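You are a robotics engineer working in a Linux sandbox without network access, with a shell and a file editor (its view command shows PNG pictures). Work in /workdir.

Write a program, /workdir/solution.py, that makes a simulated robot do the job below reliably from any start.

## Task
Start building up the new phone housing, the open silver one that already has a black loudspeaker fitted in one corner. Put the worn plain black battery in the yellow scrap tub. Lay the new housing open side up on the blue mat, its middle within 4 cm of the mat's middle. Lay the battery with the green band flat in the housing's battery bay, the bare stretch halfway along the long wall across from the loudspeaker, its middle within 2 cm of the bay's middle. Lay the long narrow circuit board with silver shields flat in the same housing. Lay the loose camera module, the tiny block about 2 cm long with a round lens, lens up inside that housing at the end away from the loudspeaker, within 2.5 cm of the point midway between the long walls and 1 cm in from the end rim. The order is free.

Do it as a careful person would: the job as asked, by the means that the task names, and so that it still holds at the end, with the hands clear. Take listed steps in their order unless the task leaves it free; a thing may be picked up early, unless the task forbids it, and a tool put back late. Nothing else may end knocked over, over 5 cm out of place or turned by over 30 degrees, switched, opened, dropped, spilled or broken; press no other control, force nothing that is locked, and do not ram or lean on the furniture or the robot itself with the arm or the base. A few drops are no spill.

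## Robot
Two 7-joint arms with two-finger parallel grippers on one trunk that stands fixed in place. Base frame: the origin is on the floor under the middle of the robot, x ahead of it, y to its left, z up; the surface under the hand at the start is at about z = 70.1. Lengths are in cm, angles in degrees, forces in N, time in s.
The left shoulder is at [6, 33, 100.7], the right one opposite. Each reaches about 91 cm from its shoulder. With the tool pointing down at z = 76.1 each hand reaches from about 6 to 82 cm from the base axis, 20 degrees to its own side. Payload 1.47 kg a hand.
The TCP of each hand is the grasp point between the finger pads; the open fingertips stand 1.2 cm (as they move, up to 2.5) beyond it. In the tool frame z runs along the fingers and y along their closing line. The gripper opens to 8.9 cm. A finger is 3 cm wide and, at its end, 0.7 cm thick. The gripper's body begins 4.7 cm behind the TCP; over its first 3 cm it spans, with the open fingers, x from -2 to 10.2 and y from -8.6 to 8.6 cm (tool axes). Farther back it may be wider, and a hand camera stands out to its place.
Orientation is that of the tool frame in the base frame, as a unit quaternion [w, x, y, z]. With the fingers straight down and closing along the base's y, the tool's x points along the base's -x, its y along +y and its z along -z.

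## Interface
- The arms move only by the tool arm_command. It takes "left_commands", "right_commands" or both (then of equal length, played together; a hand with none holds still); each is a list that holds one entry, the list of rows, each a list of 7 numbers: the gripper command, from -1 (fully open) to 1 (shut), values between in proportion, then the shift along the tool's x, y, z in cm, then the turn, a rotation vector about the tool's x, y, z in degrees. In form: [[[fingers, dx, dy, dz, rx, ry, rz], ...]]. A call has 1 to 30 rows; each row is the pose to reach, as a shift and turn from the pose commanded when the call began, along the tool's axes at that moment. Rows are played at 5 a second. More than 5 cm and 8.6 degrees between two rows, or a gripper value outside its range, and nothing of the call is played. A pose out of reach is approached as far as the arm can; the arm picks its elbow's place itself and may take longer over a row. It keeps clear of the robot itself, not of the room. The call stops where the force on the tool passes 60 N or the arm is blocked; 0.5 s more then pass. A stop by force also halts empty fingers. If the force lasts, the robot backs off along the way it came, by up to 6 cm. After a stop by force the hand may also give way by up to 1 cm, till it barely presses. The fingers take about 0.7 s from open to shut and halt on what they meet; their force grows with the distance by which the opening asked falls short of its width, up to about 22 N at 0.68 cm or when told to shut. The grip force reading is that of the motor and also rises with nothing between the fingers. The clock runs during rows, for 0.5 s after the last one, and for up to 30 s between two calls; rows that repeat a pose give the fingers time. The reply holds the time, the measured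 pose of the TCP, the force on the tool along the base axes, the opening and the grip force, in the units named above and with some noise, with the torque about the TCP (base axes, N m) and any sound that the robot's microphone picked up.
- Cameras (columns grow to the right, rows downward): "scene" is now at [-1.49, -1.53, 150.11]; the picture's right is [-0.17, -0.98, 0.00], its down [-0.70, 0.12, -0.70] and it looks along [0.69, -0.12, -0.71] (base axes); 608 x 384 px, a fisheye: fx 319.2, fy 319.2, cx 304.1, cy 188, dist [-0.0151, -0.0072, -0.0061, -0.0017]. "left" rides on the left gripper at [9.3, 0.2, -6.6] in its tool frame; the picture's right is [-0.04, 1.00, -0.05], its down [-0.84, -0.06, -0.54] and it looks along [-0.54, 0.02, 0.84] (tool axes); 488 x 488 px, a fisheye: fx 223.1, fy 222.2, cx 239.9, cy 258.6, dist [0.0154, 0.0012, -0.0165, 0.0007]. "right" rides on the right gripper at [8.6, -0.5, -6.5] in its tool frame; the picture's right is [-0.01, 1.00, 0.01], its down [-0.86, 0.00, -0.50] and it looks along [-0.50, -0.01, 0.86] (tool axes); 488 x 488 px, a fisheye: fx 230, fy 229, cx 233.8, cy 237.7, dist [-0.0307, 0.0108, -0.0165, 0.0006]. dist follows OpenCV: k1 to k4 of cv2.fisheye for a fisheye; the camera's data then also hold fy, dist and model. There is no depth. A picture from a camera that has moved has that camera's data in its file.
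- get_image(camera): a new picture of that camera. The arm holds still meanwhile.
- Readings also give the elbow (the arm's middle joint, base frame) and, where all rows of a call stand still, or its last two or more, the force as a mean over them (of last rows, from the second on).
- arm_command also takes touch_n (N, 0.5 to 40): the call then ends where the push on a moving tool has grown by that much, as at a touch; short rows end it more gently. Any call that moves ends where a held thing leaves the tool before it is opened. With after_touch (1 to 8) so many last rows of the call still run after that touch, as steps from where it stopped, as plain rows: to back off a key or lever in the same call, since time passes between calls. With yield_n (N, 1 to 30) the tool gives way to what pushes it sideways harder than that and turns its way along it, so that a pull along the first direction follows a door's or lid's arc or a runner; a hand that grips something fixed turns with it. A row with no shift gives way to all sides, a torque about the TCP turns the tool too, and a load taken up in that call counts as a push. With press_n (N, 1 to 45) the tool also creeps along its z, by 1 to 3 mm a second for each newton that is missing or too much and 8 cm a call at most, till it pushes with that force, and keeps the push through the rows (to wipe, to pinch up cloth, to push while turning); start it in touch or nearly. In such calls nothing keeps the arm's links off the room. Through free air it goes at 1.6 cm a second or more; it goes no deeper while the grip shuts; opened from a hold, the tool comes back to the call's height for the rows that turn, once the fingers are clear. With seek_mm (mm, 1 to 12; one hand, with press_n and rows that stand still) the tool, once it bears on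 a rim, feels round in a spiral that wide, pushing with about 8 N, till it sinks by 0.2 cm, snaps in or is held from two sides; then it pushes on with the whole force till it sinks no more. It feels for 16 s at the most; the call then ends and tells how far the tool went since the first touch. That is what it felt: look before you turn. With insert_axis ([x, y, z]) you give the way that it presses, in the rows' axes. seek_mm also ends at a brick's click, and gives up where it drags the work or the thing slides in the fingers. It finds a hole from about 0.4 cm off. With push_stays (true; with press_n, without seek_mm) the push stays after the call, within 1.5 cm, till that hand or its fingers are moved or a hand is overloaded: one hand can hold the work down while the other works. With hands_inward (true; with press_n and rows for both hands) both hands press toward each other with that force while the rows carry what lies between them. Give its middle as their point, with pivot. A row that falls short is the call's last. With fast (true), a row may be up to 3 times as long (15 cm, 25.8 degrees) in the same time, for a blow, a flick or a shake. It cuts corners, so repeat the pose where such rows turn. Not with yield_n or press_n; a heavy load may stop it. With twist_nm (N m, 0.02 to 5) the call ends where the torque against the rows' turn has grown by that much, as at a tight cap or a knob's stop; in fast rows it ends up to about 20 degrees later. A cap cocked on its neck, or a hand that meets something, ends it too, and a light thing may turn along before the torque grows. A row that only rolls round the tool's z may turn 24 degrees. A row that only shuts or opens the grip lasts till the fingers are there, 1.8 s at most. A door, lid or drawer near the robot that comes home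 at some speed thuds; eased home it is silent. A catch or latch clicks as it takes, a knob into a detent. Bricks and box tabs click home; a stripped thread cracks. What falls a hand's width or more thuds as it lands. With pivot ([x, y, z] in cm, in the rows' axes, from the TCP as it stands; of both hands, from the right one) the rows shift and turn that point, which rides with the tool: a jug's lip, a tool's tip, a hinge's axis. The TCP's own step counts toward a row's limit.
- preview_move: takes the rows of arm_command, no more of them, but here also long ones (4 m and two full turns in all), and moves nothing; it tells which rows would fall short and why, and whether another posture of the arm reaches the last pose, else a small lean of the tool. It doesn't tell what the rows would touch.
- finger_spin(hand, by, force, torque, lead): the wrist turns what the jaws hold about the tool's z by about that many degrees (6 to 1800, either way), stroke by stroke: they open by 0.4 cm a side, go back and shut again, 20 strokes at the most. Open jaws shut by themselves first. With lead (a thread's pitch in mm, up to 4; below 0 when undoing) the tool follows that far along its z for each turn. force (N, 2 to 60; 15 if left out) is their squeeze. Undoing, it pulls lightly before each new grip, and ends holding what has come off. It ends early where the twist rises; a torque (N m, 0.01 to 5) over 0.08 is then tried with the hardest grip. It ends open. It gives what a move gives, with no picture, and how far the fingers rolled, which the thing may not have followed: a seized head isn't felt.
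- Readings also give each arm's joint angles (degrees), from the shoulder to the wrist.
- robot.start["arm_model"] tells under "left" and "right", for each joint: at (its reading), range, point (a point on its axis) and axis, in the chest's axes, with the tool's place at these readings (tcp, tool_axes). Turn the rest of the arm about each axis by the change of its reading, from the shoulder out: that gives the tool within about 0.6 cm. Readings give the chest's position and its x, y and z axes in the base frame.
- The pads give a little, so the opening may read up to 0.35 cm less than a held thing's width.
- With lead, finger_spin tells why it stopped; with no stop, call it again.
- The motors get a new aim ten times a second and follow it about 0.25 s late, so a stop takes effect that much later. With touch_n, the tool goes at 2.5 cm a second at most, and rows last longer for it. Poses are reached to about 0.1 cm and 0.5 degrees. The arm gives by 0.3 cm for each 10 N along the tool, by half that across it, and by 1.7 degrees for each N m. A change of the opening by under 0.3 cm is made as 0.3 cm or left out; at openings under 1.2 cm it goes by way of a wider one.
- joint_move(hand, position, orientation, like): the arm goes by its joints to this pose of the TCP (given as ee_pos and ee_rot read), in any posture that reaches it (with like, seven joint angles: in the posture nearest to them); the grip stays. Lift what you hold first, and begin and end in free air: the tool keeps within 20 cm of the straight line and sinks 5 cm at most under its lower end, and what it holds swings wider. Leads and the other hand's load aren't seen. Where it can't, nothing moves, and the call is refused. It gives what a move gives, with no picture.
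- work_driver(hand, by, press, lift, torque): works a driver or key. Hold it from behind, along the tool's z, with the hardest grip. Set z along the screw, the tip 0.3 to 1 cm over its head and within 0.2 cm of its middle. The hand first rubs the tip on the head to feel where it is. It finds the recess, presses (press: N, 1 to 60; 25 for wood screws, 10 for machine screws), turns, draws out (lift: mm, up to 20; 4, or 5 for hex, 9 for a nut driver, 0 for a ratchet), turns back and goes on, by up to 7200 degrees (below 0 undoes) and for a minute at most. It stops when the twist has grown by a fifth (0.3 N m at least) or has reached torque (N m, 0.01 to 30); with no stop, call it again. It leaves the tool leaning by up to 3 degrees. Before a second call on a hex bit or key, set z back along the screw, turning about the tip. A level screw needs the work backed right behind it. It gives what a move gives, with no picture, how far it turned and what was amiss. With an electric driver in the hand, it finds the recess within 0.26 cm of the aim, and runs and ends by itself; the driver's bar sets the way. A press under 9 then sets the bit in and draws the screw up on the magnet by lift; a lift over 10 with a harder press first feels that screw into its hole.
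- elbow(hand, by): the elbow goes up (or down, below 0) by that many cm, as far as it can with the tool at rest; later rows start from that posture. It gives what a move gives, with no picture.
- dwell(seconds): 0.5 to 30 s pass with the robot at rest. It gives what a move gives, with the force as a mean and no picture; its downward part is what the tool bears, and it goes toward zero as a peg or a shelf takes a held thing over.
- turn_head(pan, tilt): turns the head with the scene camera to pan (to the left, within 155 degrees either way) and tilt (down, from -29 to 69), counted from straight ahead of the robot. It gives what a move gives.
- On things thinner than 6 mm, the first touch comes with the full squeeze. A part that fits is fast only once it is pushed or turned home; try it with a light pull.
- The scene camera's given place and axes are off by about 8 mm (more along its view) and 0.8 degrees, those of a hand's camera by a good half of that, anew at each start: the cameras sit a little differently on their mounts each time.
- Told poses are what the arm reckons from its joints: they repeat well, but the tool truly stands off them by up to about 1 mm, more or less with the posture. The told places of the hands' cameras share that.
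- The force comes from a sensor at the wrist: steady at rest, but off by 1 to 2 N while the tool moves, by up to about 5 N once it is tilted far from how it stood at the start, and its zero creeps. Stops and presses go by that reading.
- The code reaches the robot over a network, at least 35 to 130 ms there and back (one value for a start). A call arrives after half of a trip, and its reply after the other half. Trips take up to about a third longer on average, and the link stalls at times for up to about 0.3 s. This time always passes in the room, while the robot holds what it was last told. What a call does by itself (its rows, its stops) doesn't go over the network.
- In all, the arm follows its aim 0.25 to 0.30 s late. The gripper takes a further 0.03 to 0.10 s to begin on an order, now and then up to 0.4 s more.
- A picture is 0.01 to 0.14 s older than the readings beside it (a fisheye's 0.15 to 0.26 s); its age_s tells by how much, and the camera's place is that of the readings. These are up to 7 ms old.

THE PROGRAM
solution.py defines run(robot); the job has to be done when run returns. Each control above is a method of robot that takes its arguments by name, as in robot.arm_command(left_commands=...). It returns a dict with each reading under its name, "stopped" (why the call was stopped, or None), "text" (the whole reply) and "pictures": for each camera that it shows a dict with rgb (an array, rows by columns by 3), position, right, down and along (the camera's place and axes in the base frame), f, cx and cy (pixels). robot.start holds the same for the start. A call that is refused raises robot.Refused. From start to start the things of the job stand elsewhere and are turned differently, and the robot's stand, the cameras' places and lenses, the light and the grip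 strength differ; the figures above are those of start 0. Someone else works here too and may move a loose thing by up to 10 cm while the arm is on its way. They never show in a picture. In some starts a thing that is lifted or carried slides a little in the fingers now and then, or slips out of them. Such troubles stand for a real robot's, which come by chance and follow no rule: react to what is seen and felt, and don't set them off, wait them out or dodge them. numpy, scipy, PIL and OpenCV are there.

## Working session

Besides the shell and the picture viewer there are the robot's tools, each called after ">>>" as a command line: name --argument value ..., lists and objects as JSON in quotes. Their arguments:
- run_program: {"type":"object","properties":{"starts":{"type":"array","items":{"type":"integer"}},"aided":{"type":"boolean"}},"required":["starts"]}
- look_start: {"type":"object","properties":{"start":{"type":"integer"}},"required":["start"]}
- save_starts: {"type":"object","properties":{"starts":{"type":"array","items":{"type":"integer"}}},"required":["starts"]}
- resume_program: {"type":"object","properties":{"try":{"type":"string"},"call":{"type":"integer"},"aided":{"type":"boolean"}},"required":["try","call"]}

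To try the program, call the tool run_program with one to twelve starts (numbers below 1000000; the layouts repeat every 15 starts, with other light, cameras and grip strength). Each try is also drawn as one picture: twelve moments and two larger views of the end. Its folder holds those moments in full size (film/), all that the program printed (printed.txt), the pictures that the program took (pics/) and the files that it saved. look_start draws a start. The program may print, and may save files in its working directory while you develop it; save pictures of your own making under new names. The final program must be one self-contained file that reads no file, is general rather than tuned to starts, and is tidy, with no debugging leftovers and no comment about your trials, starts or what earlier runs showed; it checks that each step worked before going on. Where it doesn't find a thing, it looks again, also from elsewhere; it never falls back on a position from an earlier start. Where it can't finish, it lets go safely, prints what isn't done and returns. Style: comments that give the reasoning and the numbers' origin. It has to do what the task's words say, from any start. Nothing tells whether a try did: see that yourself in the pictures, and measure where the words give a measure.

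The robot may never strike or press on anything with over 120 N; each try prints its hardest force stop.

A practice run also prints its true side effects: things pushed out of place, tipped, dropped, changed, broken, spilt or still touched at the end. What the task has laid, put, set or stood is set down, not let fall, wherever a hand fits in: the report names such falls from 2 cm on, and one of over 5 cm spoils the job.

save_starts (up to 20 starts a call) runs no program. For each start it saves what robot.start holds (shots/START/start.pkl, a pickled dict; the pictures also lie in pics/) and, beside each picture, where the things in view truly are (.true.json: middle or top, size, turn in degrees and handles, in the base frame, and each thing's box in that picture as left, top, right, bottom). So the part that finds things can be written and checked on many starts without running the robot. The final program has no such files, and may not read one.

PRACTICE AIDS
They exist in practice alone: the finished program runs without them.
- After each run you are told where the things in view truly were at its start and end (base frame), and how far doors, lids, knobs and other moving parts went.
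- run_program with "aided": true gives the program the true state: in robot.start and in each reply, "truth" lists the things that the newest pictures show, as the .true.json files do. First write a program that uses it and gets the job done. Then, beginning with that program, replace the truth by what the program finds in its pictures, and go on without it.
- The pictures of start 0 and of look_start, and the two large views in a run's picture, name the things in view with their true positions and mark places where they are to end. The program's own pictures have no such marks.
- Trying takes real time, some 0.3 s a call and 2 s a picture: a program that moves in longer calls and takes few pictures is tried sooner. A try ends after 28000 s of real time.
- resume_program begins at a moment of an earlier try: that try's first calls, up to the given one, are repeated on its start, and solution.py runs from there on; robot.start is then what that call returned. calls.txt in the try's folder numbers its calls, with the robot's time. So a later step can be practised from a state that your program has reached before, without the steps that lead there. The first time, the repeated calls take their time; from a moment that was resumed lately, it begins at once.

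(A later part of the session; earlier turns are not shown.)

View /workdir/view/a.png

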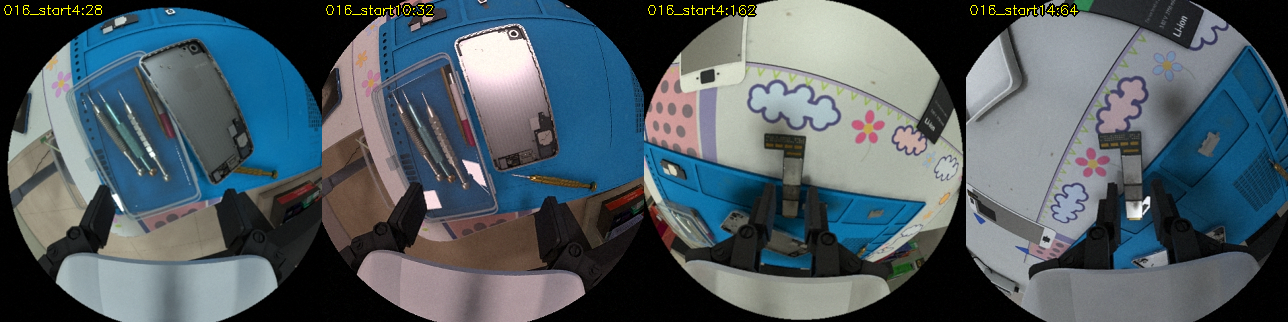

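```bash
cd /workdir && wc -l src/*.py && cat src/30_job.py
```

```text
  377 src/10_vision.py
  213 src/12_things.py
  190 src/20_arms.py
  620 src/30_job.py
   91 src/90_dev.py
 1491 total


# ---------------------------------------------------------------------------- inside the housing

FLOOR = 0.06       # top of the housing's floor (felt)
WALL = 0.66        # top of its walls (felt)
BAY = (-0.67, 1.25)       # middle of the bare stretch across from the loudspeaker
MODULE_SPOT = (6.9, 0.0)  # midway between the long walls, 1 cm in from the end rim

# Where the parts go (u, v, yaws), sharing out the play evenly. The board's strip runs from the
# loudspeaker along that wall and its head across the end. The module lies crosswise between
# that head and the battery, 1.9 cm from its spot: nearer to it, screw bosses would tilt it.
SLOTS = {MODULE: (5.0, -0.05, (90, -90)), BOARD: (2.25, -1.42, (0,)), NEW_BATTERY: (-1.0, 1.15, (0, 180))}

# What a part must not lie on (u0, u1, v0, v1): four walls, loudspeaker and charging board.
FITTINGS = ((-30, 30, 3.6, 30), (-30, 30, -30, -3.6), (7.45, 30, -30, 30), (-30, -6.4, -30, 30),
            (-7.6, -3.05, -3.6, -1.45))


def slots(part, housing):
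    u, v, yaws = SLOTS[part]
    return [housing @ level(u, v, FLOOR, yaw) for yaw in yaws]


def rectangle(pose, u0, u1, v0, v1):
    return apply(pose, [[u0, v0, 0], [u1, v0, 0], [u1, v1, 0], [u0, v1, 0]])[:, :2].astype(np.float32)


def footprint(part, pose, inset=0.0):
    return [rectangle(pose, p.u0 + inset, p.u1 - inset, p.v0 + inset, p.v1 - inset)
            for p in part.body]


def overlap(these, those):
    return any(cv2.intersectConvexConvex(a, b)[0] > 1e-3 for a in these for b in those)


def inside(points, pose, length, width):
    local = apply(np.linalg.inv(pose), points)
    return (np.abs(local[..., 0]) < length / 2) & (np.abs(local[..., 1]) < width / 2)


# --------------------------------------------------------------------------------------- job

BENCH_GUESS = 70.1    # as told, give or take about 1 cm; only to begin looking and feeling
MAT_THICKNESS = 0.25  # felt
SURE = {HOUSING: 0.5, BOARD: 0.5, MODULE: 0.72, NEW_BATTERY: 0.6, WORN_BATTERY: 0.75}
SURE_OUTLINE = 0.82

# Survey views for the left hand, mirrored for the right: the camera's place from the mat's
# middle, heading and lean. They cover the bench, and their widely differing headings and leans
# are what shows up a camera's mounting error.
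SURVEY = ((0, 15, 28, -10, 25), (24, 12, 27, -10, 35), (10, 8, 22, 55, 5),
          (10, 0, 24, -80, 10), (6, 10, 22, -140, 0), (26, 0, 26, -20, 35))


@dataclass
class Load:
    arm: Arm
    part: Part
    grip: Grip
    hold: np.ndarray    # the tool's pose in the part's frame
    origin: np.ndarray  # where the part was taken
    photo: tuple        # (view, pose) of it as the fingers closed

    @property
    def pose(self):
        return self.arm.tool @ np.linalg.inv(self.hold)


class Trouble:
    """What has been tried on a part where it lies now, and what was felt there."""

    def __init__(self, part, pose):
        self.part, self.pose = part, pose
        self.tried = set()
        self.away = np.zeros(3)  # from what kept a finger up

    def concerns(self, part, pose):
        return part is self.part and apart(pose, self.pose) < 0.8 and abs(within(self.pose, pose)[1, 0]) < 0.17


class Job:
    def __init__(self, robot):
        self.robot = robot
        self.arms = [Arm(robot, "left"), Arm(robot, "right")]
        self.bench = BENCH_GUESS
        self.mat = self.mat_size = self.tub = self.tub_size = None
        self.overview = []     # the survey's views
        self.close = None      # (place, views) of the last close look, till something is touched
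        self.seen = {}         # part: where it was last seen or let go
        self.trouble = None
        self.load = None

    # ........................................................................ getting about

    @property
    def clear_height(self):
        """Empty fingers travel over the tub, the tallest thing among the parts."""
        return self.bench + TUB_HEIGHT + 2.2

    def nearest_arm(self, place):
        return min(self.arms, key=lambda arm: np.linalg.norm(place_of(place) - arm.shoulder))

    def park(self, arm):
        if apart(arm.tool, arm.rest) > 2:
            arm.rise(self.clear_height)
            arm.move(arm.rest)

    def travel(self, arm, tool, opening):
        """Brings an empty hand to a pose, or over it if it lies low."""
        for other in self.arms:
            if other is not arm:
                self.park(other)
        arm.rise(self.clear_height)
        if apart(arm.tool, tool) > 12:
            arm.lift_elbow()
        arm.asked = opening
        arm.move(raised(tool, max(0, self.clear_height - tip_height(tool, opening))))

    # .............................................................................. looking

    def prepare(self):
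        for arm in self.arms:
            arm.draw_back()
        for arm in self.arms:
            arm.unfold()
        for scene in self.look_about():
            found = find_mat([scene], BENCH_GUESS)
            if found:
                break
        else:
            raise Setback("the blue mat isn't to be seen")
        self.mat, *self.mat_size = found
        self.feel_mat(scene)
        for shift in (0, 4, -4):
            self.survey(shift)
            mounts = calibrate(self.overview, self.mat @ level(9, 0))
            if mounts:
                break
        else:
            raise Setback("the hand cameras' pictures don't agree")
        for arm in self.arms:
            arm.mount = mounts[arm.side]
        self.mat, *self.mat_size = find_mat(self.overview, self.mat[2, 3]) or (self.mat, *self.mat_size)

    def feel_mat(self, scene):
        spot = self.free_places(self.clutter([scene]), 8, 8)[0]
        arm = self.nearest_arm(spot)
        tool = spot @ holding(Grip(0, 0, 0, 2), 0, 0)
        self.travel(arm, raised(tool, 8), 2)
        if arm.feel(raised(tool, 1.5), beyond=3.5) < -3.3:
            raise Setback("the mat isn't to be felt")
        self.mat[2, 3] = tip_height(arm.tool, arm.opening)
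        self.bench = self.mat[2, 3] - MAT_THICKNESS

    def survey(self, shift):
        self.overview = []
        for arm in self.arms:
            for x, y, z, heading, lean in SURVEY:
                eye = apply(self.mat, [x + shift, (y + shift) * arm.outward, z])
                tool = arm.viewpoint(eye, self.clear_height, heading * arm.outward, lean)
                self.overview.append(self.look_from(arm, tool))

    def look_from(self, arm, tool):
        with suppress(Shortfall):  # a picture from nearby serves as well
            self.travel(arm, tool, WIDEST)
        return arm.picture()

    def look_about(self):
        """The head camera's views of the bench, past the resting hands."""
        for pan, tilt in ((0, 52), (25, 58), (-25, 58)):
            for arm in self.arms:
                self.park(arm)
            self.robot.turn_head(pan=pan, tilt=tilt)
            self.robot.dwell(seconds=0.5)
            yield View("scene", self.robot.get_image(camera="scene")["pictures"]["scene"])

    def look_down(self, place, height, beyond=0.0, aside=0.0):
        arm = self.nearest_arm(place)
        eye = place_of(place) + turn(arm.radial(place) * UP) @ [beyond, aside, height]
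        return self.look_from(arm, arm.viewpoint(eye, self.clear_height))

    def look_closely(self, place, tolerance=6, aside=0.0):
        """Two views from 17 cm up and 7 cm apart, which also tell height and tilt."""
        if self.close is None or apart(self.close[0], place) > tolerance:
            first, arm = self.look_down(place, 17, 2.5, aside), self.nearest_arm(place)
            second = self.look_from(arm, level(*(turn(arm.radial(place) * UP) @ [-7, 0, 0])) @ arm.tool)
            self.close = place, [first, second]
        return self.close[1]

    def on_mat(self, points, inset=0.0):
        return inside(points, self.mat, *(size - 2 * inset for size in self.mat_size))

    def clutter(self, views):
        """Points on and round the mat that aren't bare mat."""
        points = apply(self.mat, Sheet(self.mat_size[0] + 30, self.mat_size[1] + 30, 0.25).points)
        taken = (colour_share(is_blue, views, points) < 0.5).astype(np.uint8)
        return points[cv2.morphologyEx(taken, cv2.MORPH_OPEN, np.ones((2, 2), np.uint8)) > 0]

    def free_places(self, clutter, length, width, yaws=(0,), reach=20):
        """Poses on the mat with the least clutter in a box of this size, middlemost first."""
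        steps = np.linspace(-reach, reach, 21 if reach > 5 else 5)
        places = [self.mat @ level(x, y, 0, yaw) for x, y in sorted(product(steps, steps), key=np.linalg.norm)
                  for yaw in yaws if np.hypot(x, y) <= reach]
        near = clutter[self.on_mat(clutter, -2)]
        counts = [inside(near, place, length, width).sum() if self.on_mat(place_of(place)) else np.inf
                  for place in places]
        return [place for place, count in zip(places, counts) if count <= min(counts) + 2]

    def candidates(self, part, views, centre, length, width, spacing=4):
        """Poses worth a closer look. A part may lie up to 3 cm up, on the tool case's lid."""
        for height in (3, 0, 1.5) if centre[2, 3] > self.bench + 1.5 else (0, 3, 1.5):
            plane = level(*centre[:2, 3], self.mat[2, 3] + height)
            found = search(part, views, plane, length, width, 60)
            if part is HOUSING:  # once filled, it is known by its outline and its loudspeaker alone
                score, pose = search(part.outline, views, plane, length, width, 1)[0]
                found += [(score, pose @ level(0, 0, 0, flip)) for flip in (0, 180) if score > SURE_OUTLINE]
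            chosen = []
            for score, pose in sorted(found, key=by_score, reverse=True):
                if (score > 0.7 * SURE[part] and all(apart(pose, other) > spacing for other in chosen)
                        and has_marks(part, views, pose)):
                    chosen.append(pose)
            yield from chosen[:4]

    def leads(self, part):
        """Places to look for a part: where it was, round that, then all over the bench."""
        everywhere = self.mat @ level(14, -4, 3 * (part is HOUSING)), 66, 84
        if part in self.seen:
            last = self.seen[part]
            yield last
            yield from islice(self.candidates(part, [self.look_down(last, 25)], last, 32, 32), 2)
            yield last
        else:
            yield from islice(self.candidates(part, self.overview, *everywhere), 3)
        self.survey(3)
        yield from islice(self.candidates(part, self.overview, *everywhere), 4)

    def refine(self, part, views, guess):
        """(by how much the likeness is more than enough, pose), if the part shows near the guess."""
        for look, sure in ((part.outline, SURE_OUTLINE), (part, SURE[part])):
            # Among close neighbours a free height lets each view settle on another's edge.
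            score, pose = max((fit(look, views, guess, freedom) for freedom in (LYING, LEVEL)), key=by_score)
            if part is not MODULE and score > 0.7 * sure:
                tilted_score, tilted = fit(look, views, pose, FREE)
                if tilted_score > score and tilt_of(tilted) > 4.5:  # less is lost in the noise
                    score, pose = tilted_score, tilted
            if score > sure and has_marks(part, views, pose) and pose[2, 3] > self.bench - 0.6:
                return score - sure, pose
        return None

    def measure(self, part, lead, aside=0.0):
        """The part's pose from a close look at a place, or None if it isn't near there."""
        views = self.look_closely(lead, aside=aside)
        margin, pose = unmoved = self.refine(part, views, lead) or (0, None)
        if margin > 0.12 and apart(pose, lead) < 0.6:
            return pose
        matches = (self.refine(part, views, guess) for guess in self.candidates(part, views, lead, 20, 20, 1))
        return max(unmoved, next(filter(None, matches), unmoved), key=by_score)[1]

    def locate(self, part):
        for lead, aside in zip(self.leads(part), cycle((0, 4, -4))):  # from aside the glare is another
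            pose = self.measure(part, lead, aside)
            if pose is not None and apart(pose, self.close[0]) > 6:
                pose = self.measure(part, pose, aside)
            if pose is not None:
                self.seen[part] = pose
                return pose
            self.close = None
        raise Lost(f"{part.name} isn't to be found")

    def tub_leads(self):
        if self.tub is not None:
            yield self.tub
        for scene in self.look_about():
            for pose, _, _ in find_tubs([scene], level(65, 0, self.bench), 130, slack=7)[:2]:
                yield pose

    def locate_tub(self):
        for lead in self.tub_leads():
            for _ in range(3):
                found = find_tubs(self.look_closely(lead, 1.5), lead, 40, slack=3)
                if not found:
                    break
                if apart(found[0][0], lead) < 1.5:  # else look again: from aside it seems too wide
                    self.tub, *self.tub_size = found[0]
                    return
                lead = found[0][0]
        raise Lost("the yellow tub isn't to be found")

    # .............................................................................. judging

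    def lies_right(self, part, pose):
        if part is WORN_BATTERY:
            corners = apply(pose, list(product((-5, 5), (-2.1, 2.1), (0,))))
            return inside(corners, self.tub, *self.tub_size).all() and corners[:, 2].max() < self.bench + 3
        if part is HOUSING:  # 4 cm are allowed; 1 cm is kept for the error of the mat's middle
            return apart(pose, self.mat) < 3 and tilt_of(pose) < 3 and pose[2, 3] < self.mat[2, 3] + 0.4
        housing = self.seen[HOUSING]
        local = within(housing, pose)
        taken = [rectangle(np.eye(4), *fitting) for fitting in FITTINGS]
        for other in SLOTS:
            if other is not part:  # where it lies if it is in already, else where it is to go
                place = self.seen[other] if self.in_housing(other) else slots(other, housing)[0]
                taken += footprint(other, within(housing, place))
        if overlap(footprint(part, local, inset=0.08), taken) or tilt_of(local) > 12 or local[2, 3] > 0.45:
            return False
        if part is MODULE:  # 2.5 cm and 2 cm are allowed, less a margin for measuring
            return apart(local, level(*MODULE_SPOT)) < 2.3
        return part is BOARD or apart(local, level(*BAY)) < 1.7

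    def in_housing(self, part):
        return part in self.seen and inside(place_of(self.seen[part]), self.seen[HOUSING],
                                            HOUSING.length, HOUSING.width)

    # ............................................................................. handling

    def plan(self, pose, goals, grips):
< truncated lines 326-335 >
...      + apart(goal, goals[0]) + 2 * tilt_of(goal))
                    if total < least:
                        best, least = (arm, grip, hold, goal), total
        return best

    def pick(self, part, pose, arm, grip, hold):
        """The parts are 2 to 7 mm thick and the fingertips are rounded, so the open fingers first
        touch what the part lies on, and close while they bear on that."""
        wide = min(grip.width + (0.8 if part is BOARD else 1.1), WIDEST)
        growth = fingertip(grip.width) - fingertip(wide)  # the tips come forward as they close
        down = pose @ hold @ level(0, 0, growth)
        above = level(*(2 * pose[:3, 2])) @ down
        self.travel(arm, above, wide)
        self.close = None
        unloaded = arm.moment
        blocked = arm.feel(above) > 0.3
        if not blocked:
            view = arm.picture()
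            score, now = max((fit(look, [view], pose, LYING) for look in (part, part.outline)), key=by_score)
            if score < 0.6 * SURE[part] or apart(now, pose) > 0.5:
                raise Setback(f"{part.name} is no longer where it was seen")
            blocked = arm.feel(down, beyond=0.45) > part.height + 0.25
        # The arm gives, so that 5 mm past the touch bear with about 10 N; thick parts need less.
        arm.move(raised(arm.tool, -0.25 if blocked else max(part.height - 0.8, -0.5)))
        self.trouble.tried.add(grip)
        self.trouble.away += arm.tool[:3, 1] * ((arm.moment - unloaded) @ arm.tool[:3, 0])
        if blocked:
            raise Setback(f"a finger met something beside {part.name}")
        if growth > 0.1:
            arm.move(arm.tool @ level(0, 0, -growth))
        arm.squeeze(grip.width - 0.8)  # 0.7 cm short gives the full squeeze
        if abs(arm.opening - grip.width) > 0.3:
            arm.set_opening(wide)
            raise Setback(f"the fingers didn't close on {part.name}")
        self.load = Load(arm, part, grip, hold, pose, (arm.picture(), arm.tool @ np.linalg.inv(hold)))

    def check_load(self):
        load = self.load
        if load is None:
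            return
        self.seen[load.part] = level(*load.pose[:2, 3], self.mat[2, 3], yaw_of(load.pose))
        if load.arm.opening < load.grip.width - 0.4:
            self.load = None
            raise Setback(f"{load.part.name} slipped out of the fingers")

    def carrying_height(self, pose, goal):
        """Carried low, a part that slips comes to no harm: just over the 3 cm of the tool case
        and the small pots, and over the tub's rim only where it comes near that."""
        way = np.linspace(place_of(pose), place_of(goal), 30)
        by_tub = self.tub is not None and inside(way, self.tub, *np.add(self.tub_size, 12)).any()
        droop = 0.05 * max(tilt_of(pose), tilt_of(goal))  # of the lower finger, 3 cm from the middle
        return max(self.bench + (TUB_HEIGHT + 0.9 if by_tub else 3.7), goal[2, 3] + 0.8) + droop

    def carry(self, goal, height):
        """Takes the load over `goal` with its underside at `height`."""
        load = self.load
        try:
            if abs(height - load.pose[2, 3]) > 0.3:
                load.arm.move(raised(load.arm.tool, height - load.pose[2, 3]), stride=1)
                self.check_load()
            load.arm.move(raised(goal, height - goal[2, 3]) @ load.hold, stride=2)
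        finally:
            self.check_load()

    def look_at_load(self, view):
        """Allows for the load having slid along the pads or swung between them."""
        load = self.load
        if load.part is MODULE:  # the fingers hide it; it has the most play, and is checked once laid
            return
        along, across = turn(load.grip.yaw * UP).T[:2]
        pivot = np.array([load.grip.u, load.grip.v, load.part.height / 2])
        freedom = np.array([[*along, 0, 0, 0], [*np.cross(pivot, across), *across]])
        starts = [load.pose @ frame(pivot + slid * along, turn(swung * across)) @ level(*-pivot)
                  for slid, swung in product((0, -0.7, 0.7), (0, -8, 8))]
        # A dark part's edges hardly show over the housing, but its print and its chips do.
        look = {HOUSING: HOUSING.outline, WORN_BATTERY: WORN_BATTERY}.get(load.part, replace(load.part, photo=load.photo))
        score, pose = max((fit(look, [view], start, freedom) for start in starts), key=by_score)
        if score > 0.65 and (apart(pose, load.pose) > 0.2 or tilt_of(within(load.pose, pose)) > 3):
            load.hold = within(pose, load.arm.tool)

    def tub_is_there(self, view):
        """Whether the tub under the load is still where it was measured."""
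        shown = (view.clear > 0) & ~silhouette(view, self.load.pose, 10.6, 4.8, 0.4)
        expected = silhouette(view, self.tub, *self.tub_size, TUB_HEIGHT) & shown
        floor = silhouette(view, self.tub, *self.tub_size, 0)  # glare can bleach it
        near = silhouette(view, self.tub, *np.add(self.tub_size, 4), TUB_HEIGHT)
        yellow = is_yellow(view.rgb) & shown & near
        return (yellow & expected & ~floor).sum() > 0.55 * ((yellow | expected) & ~floor).sum()

    def housing_is_there(self, view):
        score, now = fit(HOUSING.outline, [view], self.seen[HOUSING], LYING)
        return score > 0.6 and apart(now, self.seen[HOUSING]) < 0.4

    def lower(self, goal, gap, beyond=0.3):
        """Lowers the load till it or a finger bears, and lets go if that is within `gap` of `goal`."""
        load = self.load
        short = load.arm.feel(goal @ load.hold, beyond)
        self.check_load()
        if short > gap:
            raise Setback(f"something is in the way of {load.part.name}")
        load.arm.set_opening(load.grip.width + 0.5)
        self.load = None
        if self.tub is not None and inside(place_of(goal), self.tub, *self.tub_size):
            load.arm.set_opening(load.grip.width - 1)  # opened, the knuckles may wedge and lift the tub
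        load.arm.rise(self.clear_height)

    def put_back(self):
        """Lays a load that can't be delivered where it was taken: that place is known to be free."""
        load = self.load
        self.carry(load.origin, self.carrying_height(load.pose, load.origin))
        self.lower(load.origin, np.inf)

    def deliver(self, goal, height):
        """The last stretch: over the goal, a look at the load and at what is under it, and down."""
        load = self.load
        self.carry(goal, height)
        hover = raised(goal, height - goal[2, 3] if load.part is WORN_BATTERY else 1.1)
        if height > hover[2, 3] + 0.3:
            load.arm.feel(hover @ load.hold)
        view = load.arm.picture()
        self.check_load()
        self.look_at_load(view)
        is_there = self.tub_is_there if load.part is WORN_BATTERY else self.housing_is_there
        if load.part is not HOUSING and not is_there(view):
            raise Setback(f"the place for {load.part.name} has moved")
        self.carry(hover, hover[2, 3])
        if load.part is WORN_BATTERY:
            # The knuckles, 4 cm up the fingers, would jam in the rim if they went to the floor.
            self.lower(raised(goal, 1.0), 0.8, beyond=0)
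        elif load.part in (BOARD, NEW_BATTERY):
            # Beside a wall there is no room for a finger; going lower it would wedge the wall aside.
            self.lower(raised(goal, WALL + 0.08), 0.5, beyond=0)
        else:
            self.lower(goal, 0.8)

    def slide(self, part, pose, goal, end=0):
        """Moves a part without lifting it. The shut fingers bear lightly on its top, or on the
        ground beyond one of its ends (1 or -1)."""
        self.trouble.tried.add(end)
        u, v = end * (part.length / 2 + 1.8) or part.grips[0].u, part.grips[0].v
        start = level(*apply(pose, [u, v, 0 if end else part.height]), yaw_of(pose))
        finish = level(*apply(goal, [u, v, 0])[:2], start[2, 3], yaw_of(goal))
        plan = self.plan(start, [finish], [Grip(0, 0, yaw, 0) for yaw in (0, 90, 45, 135)])
        if plan is None:
            raise Setback(f"{part.name} is out of reach")
        arm, _, hold, _ = plan
        self.travel(arm, start @ hold, 0)
        self.close = None
        short = arm.feel(start @ hold, beyond=0.8)
        if abs(short) > 0.7:
            raise Setback(f"{part.name} doesn't lie as it was seen")
        self.seen[part] = goal
        arm.move(raised(finish @ hold, short), stride=0.15, press_n=3, touch_n=12)
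        arm.rise(self.clear_height)

    def dislodge(self, part, pose):
        """Slides a part that can't be gripped away from what hinders it, or else into reach."""
        trouble = self.trouble
        ends = [end for end in (0, 1, -1) if end not in trouble.tried]
        if not ends:
            self.trouble = None
            raise Setback(f"{part.name} doesn't budge")
        away = trouble.away if trouble.away.any() else self.nearest_arm(pose).shoulder - place_of(pose)
        way = turn(bearing(away) * UP) @ [2.5, 0, 0] - 4.5 * ends[0] * pose[:3, 0]
        self.slide(part, pose, level(*way[:2]) @ pose, ends[0])

    def goals(self, part, pose):
        """The poses in which a part may be let go, best first."""
        if part is WORN_BATTERY:  # a far tub that stands crosswise is only reached with the hand rolled
            return [self.tub @ frame(2.8 * UP, turn([roll, 0, 0])) @ level(0, 0, 0.04 * abs(roll) - 2.65, yaw)
                    for roll in (0, 6, -6, 12, -12, 20, -20) for yaw in (0, 180)]
        if part is HOUSING:  # along the mat, both hands reach it whichever way a part points
            return self.free_places(self.mat_clutter(part, pose), 17, 11, (90, 75, 105), reach=2)
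        housing = self.seen[HOUSING]
        return slots(part, raised(housing, self.mat[2, 3] - housing[2, 3]))  # felt is surer than seen

    def lane_is_bare(self, part, pose, goal):
        clutter, way = self.mat_clutter(part, pose), place_of(goal) - place_of(pose)
        in_lane = inside(clutter, level(*(place_of(pose) + way / 2), bearing(way)), np.linalg.norm(way) + 2, 5)
        return np.sum(in_lane & ~inside(clutter, self.seen[HOUSING], 17.5, 9.5)) < 8

    def stage(self, part, pose, grips, goals):
        """Lays a part on the mat, where another grip or the other hand can take it on."""
        places = self.free_places(self.mat_clutter(part, pose), part.length + 2, part.width + 5, range(0, 360, 45))
        places = [place for place in places[:80] if self.plan(place, goals, part.grips[:1])]
        if not places:
            raise Lost(f"the place for {part.name} is out of reach")
        plan = self.plan(pose, places, grips)
        if plan is None:
            return self.dislodge(part, pose)
        *taking, place = plan
        self.pick(part, pose, *taking)
        self.carry(place, self.carrying_height(place, pose))
        return self.lower(place, 1.0)

    def bring(self, part, pose):
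        """One move of a part toward its place."""
        if not (self.trouble and self.trouble.concerns(part, pose)):
            self.trouble = Trouble(part, pose)
        tried = self.trouble.tried
        if tilt_of(pose) < 10:  # it may be 5 degrees off, and a slanted hand would miss a flat part
            pose = level(*place_of(pose), yaw_of(pose))
        goals = self.goals(part, pose)
        if part in SLOTS and 0 not in tried:  # in the housing there is seldom room for the fingers
            slot = min(goals, key=lambda goal: abs(yaw_of(within(goal, pose))))
            near = 2.5 if tried else 0 if part is MODULE else 1.2
            if apart(pose, slot) < near and abs(yaw_of(within(slot, pose))) < 10 * near:
                return self.slide(part, pose, slot)
        grips = [grip for grip in part.grips if grip not in tried]
        if not grips:
            return self.dislodge(part, pose)
        plan = self.plan(pose, goals, grips)
        if plan is None:
            return self.stage(part, pose, grips, goals)
        *taking, goal = plan
        height = self.carrying_height(goal, pose)
        if part is MODULE and self.lane_is_bare(part, pose, goal):
            height = goal[2, 3] + 1.1  # from higher up it might tumble over if it slips
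        self.pick(part, pose, *taking)
        return self.deliver(goal, height)

    def mat_clutter(self, part, pose):
        clutter = self.clutter([self.look_down(self.mat, 30)])
        return clutter[~inside(clutter, pose, part.length + 1.5, part.width + 1.5)]

    # ............................................................................ the whole

    def settle(self, part):
        """Moves a part till it is seen lying right. Gives whether it had to be touched."""
        for attempt in range(20):
            try:
                if part is WORN_BATTERY:
                    self.locate_tub()
                elif part is not HOUSING and not self.lies_right(HOUSING, self.locate(HOUSING)):
                    self.settle(HOUSING)
                pose = self.locate(part)
                if self.lies_right(part, pose):
                    return attempt > 0
                self.bring(part, pose)
            except (Setback, self.robot.Refused) as setback:
                print(f"Trying again: {setback}")
                self.close = None
                self.free_hands()
        raise Lost(f"{part.name} wouldn't come to lie right")

    def free_hands(self):
        with suppress(Setback, self.robot.Refused):
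            if self.load:
                self.put_back()
        with suppress(Setback, self.robot.Refused):
            if self.load:  # it can't go back either: set it down where it is
                self.lower(self.seen[self.load.part], np.inf, beyond=0.6)


class Lost(Exception):
    """A step can't be done."""


STEPS = {WORN_BATTERY: "putting the worn battery in the scrap tub",
         HOUSING: "laying the new housing on the mat",
         MODULE: "laying the camera module in the housing",
         BOARD: "laying the circuit board in the housing",
         NEW_BATTERY: "laying the new battery in its bay"}


def run(robot):
    job = Job(robot)
    undone = dict.fromkeys(STEPS, "not begun")
    try:
        job.prepare()
        # A step can disturb an earlier one, so all are gone through till none needs a move.
        for _ in range(3):
            touched = False
            for part in STEPS:
                try:
                    touched |= job.settle(part)
                    undone.pop(part, None)
                except Lost as why:
                    undone[part] = why
            if not touched:
                break
    except (Setback, robot.Refused) as why:
        print(f"Stopping: {why}")
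    finally:
        with suppress(Setback, robot.Refused):
            job.free_hands()
        for arm in job.arms:
            with suppress(Setback, robot.Refused):
                job.park(arm)
    for part, why in undone.items():
        print(f"Not done: {STEPS[part]} ({why})")
    if not undone:
        print("Done: all five parts were seen in their places.")
```

```bash
cd /workdir && cat src/10_vision.py
```

```text
"""Starts the build of a phone: scraps the worn battery, lays the new housing on the mat and
lays the camera module, the circuit board and the new battery into it.

The parts have only 2 to 4 mm of play in the housing, so the program first calibrates the hand
cameras on the bench itself and feels the mat's height. Each part is then found by fitting a
small drawing of it to the pictures, and is moved in a loop of "look, move it, look again"
until it is seen where it belongs.

Lengths are in cm and angles in degrees. A pose is a 4 x 4 matrix in the base frame. A part's
own frame has its origin in the middle of its underside, u along it and v across it.
"""
from contextlib import suppress
from dataclasses import dataclass, replace
from itertools import cycle, islice, product

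import cv2
import numpy as np
from scipy.optimize import least_squares
from scipy.spatial.transform import Rotation

UP = np.array([0.0, 0.0, 1.0])


# ---------------------------------------------------------------------------------- geometry

def wrap(angle):
    return (angle + 180) % 360 - 180


def bearing(vector):
    return np.degrees(np.arctan2(vector[1], vector[0]))


def turn(vector):
    return Rotation.from_rotvec(vector, degrees=True).as_matrix()


def frame(position, rotation):
    pose = np.eye(4)
    pose[:3, :3], pose[:3, 3] = rotation, position
    return pose


def level(x, y, z=0.0, yaw=0.0):
    return frame([x, y, z], turn(yaw * UP))


def place_of(pose):
    return pose[:3, 3].copy()


def yaw_of(pose):
    return bearing(pose[:, 0])


def tilt_of(pose):
    return np.degrees(np.arccos(np.clip(pose[2, 2], -1, 1)))


def apply(pose, points):
    return np.asarray(points) @ pose[:3, :3].T + pose[:3, 3]


def within(outer, pose):
    """The pose as seen from the frame `outer`."""
    return np.linalg.inv(outer) @ pose


def apart(a, b):
    return np.hypot(*(a[:2, 3] - b[:2, 3]))


class Sheet:
    """A grid on a plane of a frame. Pictures sampled on it are true-to-scale top views."""

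    def __init__(self, length, width, cell, height=0.0):
        self.cell, self.height = cell, height
        self.u, self.v = (cell * np.arange(-round(size / 2 / cell), round(size / 2 / cell) + 1)
                          for size in (length, width))
        u, v = np.meshgrid(self.u, self.v)
        self.points = np.dstack([u, v, np.full_like(u, height)])


# ------------------------------------------------------------------------------------- parts

@dataclass(frozen=True)
class Patch:
    """A box in a part's drawing. Only which side of an edge is darker matters."""
    u0: float
    u1: float
    v0: float
    v1: float
    foot: float
    top: float
    shade: float
    radius: float = 0.0  # of its corners


@dataclass(frozen=True)
class Grip:
    """Where the fingers' middle goes, their turn against the part, and the width they meet."""
    u: float
    v: float
    yaw: float
    width: float


@dataclass(frozen=True)
class Part:
    name: str
    length: float
    width: float
    height: float
    cell: float  # grid step for searching: about half the finest detail that tells it apart
    body: tuple
    details: tuple
    grips: tuple
    on_blue: bool = False  # whether the drawing shows how blue things are, not how bright
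    photo: tuple = ()      # (view, pose) of an earlier picture that stands in for the drawing

    @property
    def outline(self):
        """The part as it shows against the blue mat, whatever the glare and whatever lies in it."""
        return replace(self, body=tuple(replace(patch, shade=BLACK) for patch in self.body), details=(), on_blue=True)


# All sizes below are measured on rectified close-ups of the parts.
BLACK, GREY, PALE = 50, 105, 150

HOUSING = Part("the new housing", 15.8, 7.8, 0.7, 0.16, (
    Patch(-7.9, 7.9, -3.9, 3.9, 0.66, 0.66, PALE, 0.9),      # rim; the walls mirror what is round them
), (
    Patch(5.95, 7.45, -3.4, -2.05, 0.06, 0.08, BLACK),       # camera seat
    Patch(6.25, 7.25, -3.2, -2.2, 0.08, 0.1, PALE, 0.5),     # its ring
    Patch(-7.7, -6.4, -0.75, 3.15, 0.06, 0.25, BLACK),       # charging board
    Patch(-7.6, -6.4, -0.65, 0.85, 0.3, 0.4, GREY),
    Patch(-7.65, -6.6, 2.35, 3.1, 0.3, 0.4, GREY),
    Patch(-3.2, -2.6, -2.9, -2.35, 0.3, 0.4, BLACK),         # loudspeaker
    Patch(-4.4, -3.15, -3.55, -2.25, 0.06, 0.4, BLACK),
    Patch(-7.6, -4.35, -3.55, -1.44, 0.06, 0.4, BLACK),
    Patch(-6.2, -4.68, -3.38, -1.7, 0.45, 0.45, PALE),
    Patch(-7.4, 7.4, 3.6, 3.68, 0.5, 0.6, BLACK),            # dark lining of the walls
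    Patch(-7.4, 7.4, -3.68, -3.6, 0.5, 0.6, BLACK),
    Patch(-7.85, -7.7, -3.4, 3.4, 0.1, 0.5, BLACK),
    Patch(-7.7, -6.45, 3.42, 3.65, 0.1, 0.45, BLACK),
    Patch(5.8, 7.5, 3.48, 3.65, 0.1, 0.45, BLACK),
    Patch(5.8, 7.5, -3.65, -3.48, 0.1, 0.45, BLACK),
    Patch(7.4, 7.75, -3.5, 3.5, 0.1, 0.45, BLACK),
), tuple(Grip(u, 0, 0, 7.8) for u in (-0.5, 2, -3)))

BOARD = Part("the circuit board", 10.0, 3.5, 0.25, 0.11, (
    Patch(-5.0, 5.0, -1.75, 0.03, 0.0, 0.1, BLACK),          # long strip
    Patch(3.6, 5.0, -1.75, 1.75, 0.0, 0.1, BLACK),           # head, which makes it an L
), (
    Patch(-4.85, -4.55, -1.5, -0.2, 0.2, 0.2, GREY),         # gold connectors
    Patch(3.27, 3.55, -1.5, -0.25, 0.2, 0.2, GREY),
    Patch(3.87, 4.18, -1.55, 1.55, 0.2, 0.2, GREY),
    Patch(-4.45, -2.0, -1.65, -0.07, 0.25, 0.25, PALE),      # shields
    Patch(-1.72, -0.1, -1.65, -0.07, 0.25, 0.25, GREY),
    Patch(0.2, 3.05, -1.65, -0.07, 0.25, 0.25, PALE),
), tuple(Grip(u, -0.87, 0, 1.75) for u in (0.3, -3, 1.7)))

MODULE = Part("the camera module", 1.85, 0.95, 0.55, 0.07, (
    Patch(0.0, 0.88, -0.28, 0.28, 0.0, 0.15, BLACK),         # flat cable
    Patch(-0.92, 0.0, -0.46, 0.46, 0.0, 0.42, PALE),         # block
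), (
    Patch(-0.76, -0.16, -0.3, 0.3, 0.42, 0.53, BLACK, 0.3),  # lens
), (Grip(-0.46, 0, 0, 0.92), Grip(-1.3, 0, 0, 0.92), Grip(0.4, 0, 0, 0.92)))

CELL_BODY = (Patch(-5.0, 5.0, -2.1, 2.1, 0.0, 0.35, BLACK),)
CELL_GRIPS = tuple(Grip(u, 0, 0, 4.2) for u in (0, -2.8, 2.8))
GREEN_BAND = Patch(2.8, 4.25, -2.1, 2.1, 0.35, 0.35, GREY)
NEW_BATTERY = Part("the new battery", 10.0, 4.2, 0.35, 0.2, CELL_BODY, (GREEN_BAND,), CELL_GRIPS)
WORN_BATTERY = Part("the worn battery", 10.0, 4.2, 0.35, 0.2, CELL_BODY, (), CELL_GRIPS)


# ------------------------------------------------------------------------------------ vision

def fingertip(opening):
    """How far the fingertips stand beyond the TCP: they swing on 5.5 cm links, from 1.2 cm
    when wide open to 2.5 cm when nearly shut (measured by touching the mat)."""
    return np.sqrt(5.47 ** 2 - ((opening - 1.75) / 2) ** 2) - 2.95


class View:
    """A fisheye picture and where it was taken from."""
    RIM = 1.35  # rad; the distortion polynomial isn't to be trusted beyond the picture's edge

    def __init__(self, camera, picture):
        self.camera = camera
        self.rgb = np.ascontiguousarray(picture["rgb"], np.float32)
        # In the brightest channel the blue mat is as light as the white bench.
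        self.grey = self.rgb.max(axis=2)
        self.blue = 0.7 * (self.rgb[..., 2] - self.rgb[..., 0])  # about 100 on the mat, 0 on greys
        self.focal = np.array([picture["f"], picture["fy"]])
        self.centre = np.array([picture["cx"], picture["cy"]])
        self.distortion = np.r_[np.asarray(picture["dist"])[::-1], 1.0]
        axes = np.column_stack([picture["right"], picture["down"], picture["along"]])
        self.told = frame(picture["position"], Rotation.from_matrix(axes).as_matrix())
        self.pose = self.told
        self.clear = np.ones(self.grey.shape, np.float32)

    def mount(self, error):
        """Applies the camera's mounting error: a shift and a turn in its own axes."""
        self.pose = self.told @ frame(error[:3], turn(error[3:]))

    def hide_gripper(self, tool, opening):
        """Masks the black corners, the gripper's body and the fingers (3 cm wide)."""
        pixels = np.dstack(np.meshgrid(*map(np.arange, self.grey.shape[::-1])))
        camera = within(tool, self.pose)
        eye, rays = place_of(camera), self.rays(pixels) @ camera[:3, :3].T
        back = np.maximum(-rays[..., 0], 1e-6)
        enters, leaves = (eye[0] - 1.7) / back, (eye[0] + 1.7) / back
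        passes_tips = (fingertip(opening) + 0.2 - eye[2]) / np.maximum(rays[..., 2], 1e-6)
        first, last = (np.abs(eye[1] + rays[..., 1] * t) for t in (enters, np.minimum(leaves, passes_tips)))
        thickness = np.where(eye[2] + rays[..., 2] * enters > -1.7, 1.6, 5)  # pad, or its links
        fingers = (enters < passes_tips) & (last > opening / 2 - 0.1) & (first < opening / 2 + thickness)
        body = back > 2.5 * rays[..., 2]
        corners = np.linalg.norm(pixels - self.centre, axis=2) > 0.475 * len(pixels)
        self.clear = (~(fingers | body | corners)).astype(np.float32)

    def pixels(self, points):
        q = (points - self.pose[:3, 3]) @ self.pose[:3, :3]
        radius = np.maximum(np.hypot(q[..., 0], q[..., 1]), 1e-9)
        angle = np.arctan2(radius, q[..., 2])
        bent = angle * np.polyval(self.distortion, np.minimum(angle, self.RIM) ** 2)
        return q[..., :2] * (bent / radius)[..., None] * self.focal + self.centre

    def rays(self, pixels):
        """Unit rays in the camera's own axes."""
        m = (pixels - self.centre) / self.focal
        angle = bent = np.maximum(np.linalg.norm(m, axis=-1, keepdims=True), 1e-9)
        for _ in range(6):
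            angle = bent / np.polyval(self.distortion, np.minimum(angle, self.RIM) ** 2)
        return np.concatenate([m * np.sin(angle) / bent, np.cos(angle)], axis=-1)

    def sample(self, points, layer="rgb"):
        """A layer of the picture at a grid of points, and which of these are in plain view."""
        at = self.pixels(points).astype(np.float32)
        return (cv2.remap(getattr(self, layer), at, None, cv2.INTER_LINEAR),
                cv2.remap(self.clear, at, None, cv2.INTER_NEAREST))

    def steepness(self, points):
        """Cosine of the angle between the line of sight and the vertical."""
        sight = self.pose[:3, 3] - points
        return (sight[..., 2] / np.linalg.norm(sight, axis=-1)).astype(np.float32)


def square(radius):
    return np.ones((2 * int(radius) + 1,) * 2, np.uint8)


def edges(grey, blur):
    """Edge directions, dark to light. Any step well over 15 grey levels (the grain is a few)
    counts the same, so glare and shadow on the shiny parts matter little."""
    smooth = cv2.GaussianBlur(grey, (0, 0), blur)
    step = np.dstack(np.gradient(smooth)[::-1]) * np.float32(blur * np.sqrt(2 * np.pi))
    return step / np.sqrt(power(step) + 15 ** 2)[..., None]


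def power(field):
    return field[..., 0] ** 2 + field[..., 1] ** 2


def seen_edges(part, view, points, blur):
    shades, clear = view.sample(points, "blue" if part.on_blue else "grey")
    return edges(shades, blur), cv2.erode(clear, square(2 * blur))


def drawn_shades(part, sheet, eye):
    """A part's drawing as seen from `eye` (in the part's frame)."""
    shades = np.full(sheet.points.shape[:2], PALE, np.float32)
    for patch in part.body + part.details:
        for z in np.unique(np.linspace(patch.foot, patch.top, 3)):
            scale = (eye[2] - z) / (eye[2] - sheet.height)
            u, v = eye[0] + (sheet.u - eye[0]) * scale, eye[1] + (sheet.v[:, None] - eye[1]) * scale
            du = np.maximum(patch.u0 - u, u - patch.u1) + patch.radius
            dv = np.maximum(patch.v0 - v, v - patch.v1) + patch.radius
            depth = patch.radius - np.where((du > 0) & (dv > 0), np.hypot(du, dv), np.maximum(du, dv))
            shades += (patch.shade - shades) * np.clip(depth / sheet.cell + 0.5, 0, 1)
    return shades


def drawn_edges(part, sheet, eye, blur):
    """The edges that a part should show, and the band round them in which a picture is compared."""
    if part.photo:  # only what is on the part itself: the background will be another
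        view, pose = part.photo
        field, clear = seen_edges(part, view, apply(pose, sheet.points), blur)
        on_part = drawn_shades(part.outline, sheet, eye) < GREY
        return field, clear * cv2.erode(on_part.astype(np.float32), square(2 * blur))
    field = edges(drawn_shades(part, sheet, eye), blur)
    return field, cv2.dilate((power(field) > 0.2).astype(np.float32), square(blur))


def by_score(match):
    return match[0]


def search(part, views, centre, length, width, count):
    """The likeliest level poses of a part in an area about `centre`, as (score, pose)."""
    blur = 1.3
    sheet = Sheet(length + part.length, width + part.length, part.cell, part.height / 2)
    points = apply(centre, sheet.points)
    field, total = 0, 1e-6
    for view in views:
        seen, clear = seen_edges(part, view, points, blur)
        weight = clear * view.steepness(points) ** 8  # slanted views smear what has height
        field, total = field + seen * weight[..., None], total + weight
    field = field / total[..., None]
    energy = power(field)

    span = np.hypot(part.length, part.width) + 8 * part.cell
    stamp = Sheet(span, span, part.cell, sheet.height)
    drawn, band = drawn_edges(part, stamp, 1e3 * UP, blur)
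    middle = (len(stamp.u) // 2,) * 2
    best, best_yaw = np.zeros_like(energy), np.zeros_like(energy)
    # Steps of yaw that leave the part's ends at most one and a half cells off.
    for yaw in np.linspace(0, 360, int(part.length / part.cell), endpoint=False):
        spin = cv2.getRotationMatrix2D(middle, -yaw, 1)
        turned = cv2.warpAffine(drawn, spin, band.shape) @ turn(-yaw * UP)[:2, :2].astype(np.float32)
        shared = sum(cv2.filter2D(field[..., k], -1, turned[..., k]) for k in (0, 1))
        nearby = cv2.filter2D(energy, -1, cv2.warpAffine(band, spin, band.shape))
        score = 2 * shared / (power(turned).sum() + nearby)
        best_yaw[score > best] = yaw
        best = np.maximum(best, score)

    found = []
    for _ in range(count):
        _, score, _, (column, row) = cv2.minMaxLoc(best)
        found.append((score, centre @ level(sheet.u[column], sheet.v[row], 0, best_yaw[row, column])))
        cv2.circle(best, (column, row), int(1.1 / part.cell), 0, -1)
    return found


# The ways in which a fit may move a part: rows of shift and turn along its u, v and up axes.
FREE = np.eye(6)
LEVEL = FREE[[0, 1, 2, 5]]
LYING = FREE[[0, 1, 5]]


def fit(part, views, pose, freedom):
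    """Refines a pose by Gauss-Newton steps on the edge fields, from coarse to fine.
    Gives (score, pose); the score is 1 for a perfect likeness and 0 for none."""
    blur = 1.5
    for cell in part.cell * np.array([1.2, 0.6, 0.35]):
        sheet = Sheet(part.length + 12 * cell, part.width + 12 * cell, cell, part.height / 2)
        models = []
        for view in views:
            eye = place_of(within(pose, view.pose))
            drawn, band = drawn_edges(part, sheet, eye, blur)
            inside = band > 0
            points = sheet.points[inside]
            # Motion of each point for each freedom, then as it shows on the sheet.
            motion = freedom[:, :3] + np.cross(freedom[:, 3:], points[:, None])
            sight = (points - eye)[:, None]
            shift = motion[..., :2] - motion[..., 2:] * sight[..., :2] / sight[..., 2:]
            slope = np.stack(np.gradient(drawn, cell, axis=(1, 0)), axis=-1)[inside]
            models.append((view, inside, drawn[inside], np.einsum("ncd,nkd->nck", slope, shift)))
        for _ in range(8):
            normal, pull = np.eye(len(freedom)), np.zeros(len(freedom))
            shared = energy = shown = 1e-9
            for view, inside, drawn, jacobian in models:
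                seen, clear = seen_edges(part, view, apply(pose, sheet.points), blur)
                use = clear[inside] > 0
                seen, rows = seen[inside][use], jacobian[use].reshape(-1, len(freedom))
                normal += rows.T @ rows
                pull += rows.T @ (drawn[use] - seen).ravel()
                shared += 2 * np.sum(seen * drawn[use])
                energy += power(seen).sum() + power(drawn[use]).sum()
                shown = max(shown, use.mean())
            step = 1.3 * np.linalg.solve(normal, pull) @ freedom  # real edges are softer than drawn
            travel = np.linalg.norm(step[:3]) + np.linalg.norm(step[3:]) * part.length / 2
            step *= min(1, 3 * cell / max(travel, 1e-9))
            pose = pose @ frame(step[:3], turn(np.degrees(step[3:])))
            if travel < 0.1 * cell:
                break
    return shared / energy * min(1, shown / 0.5), pose
```

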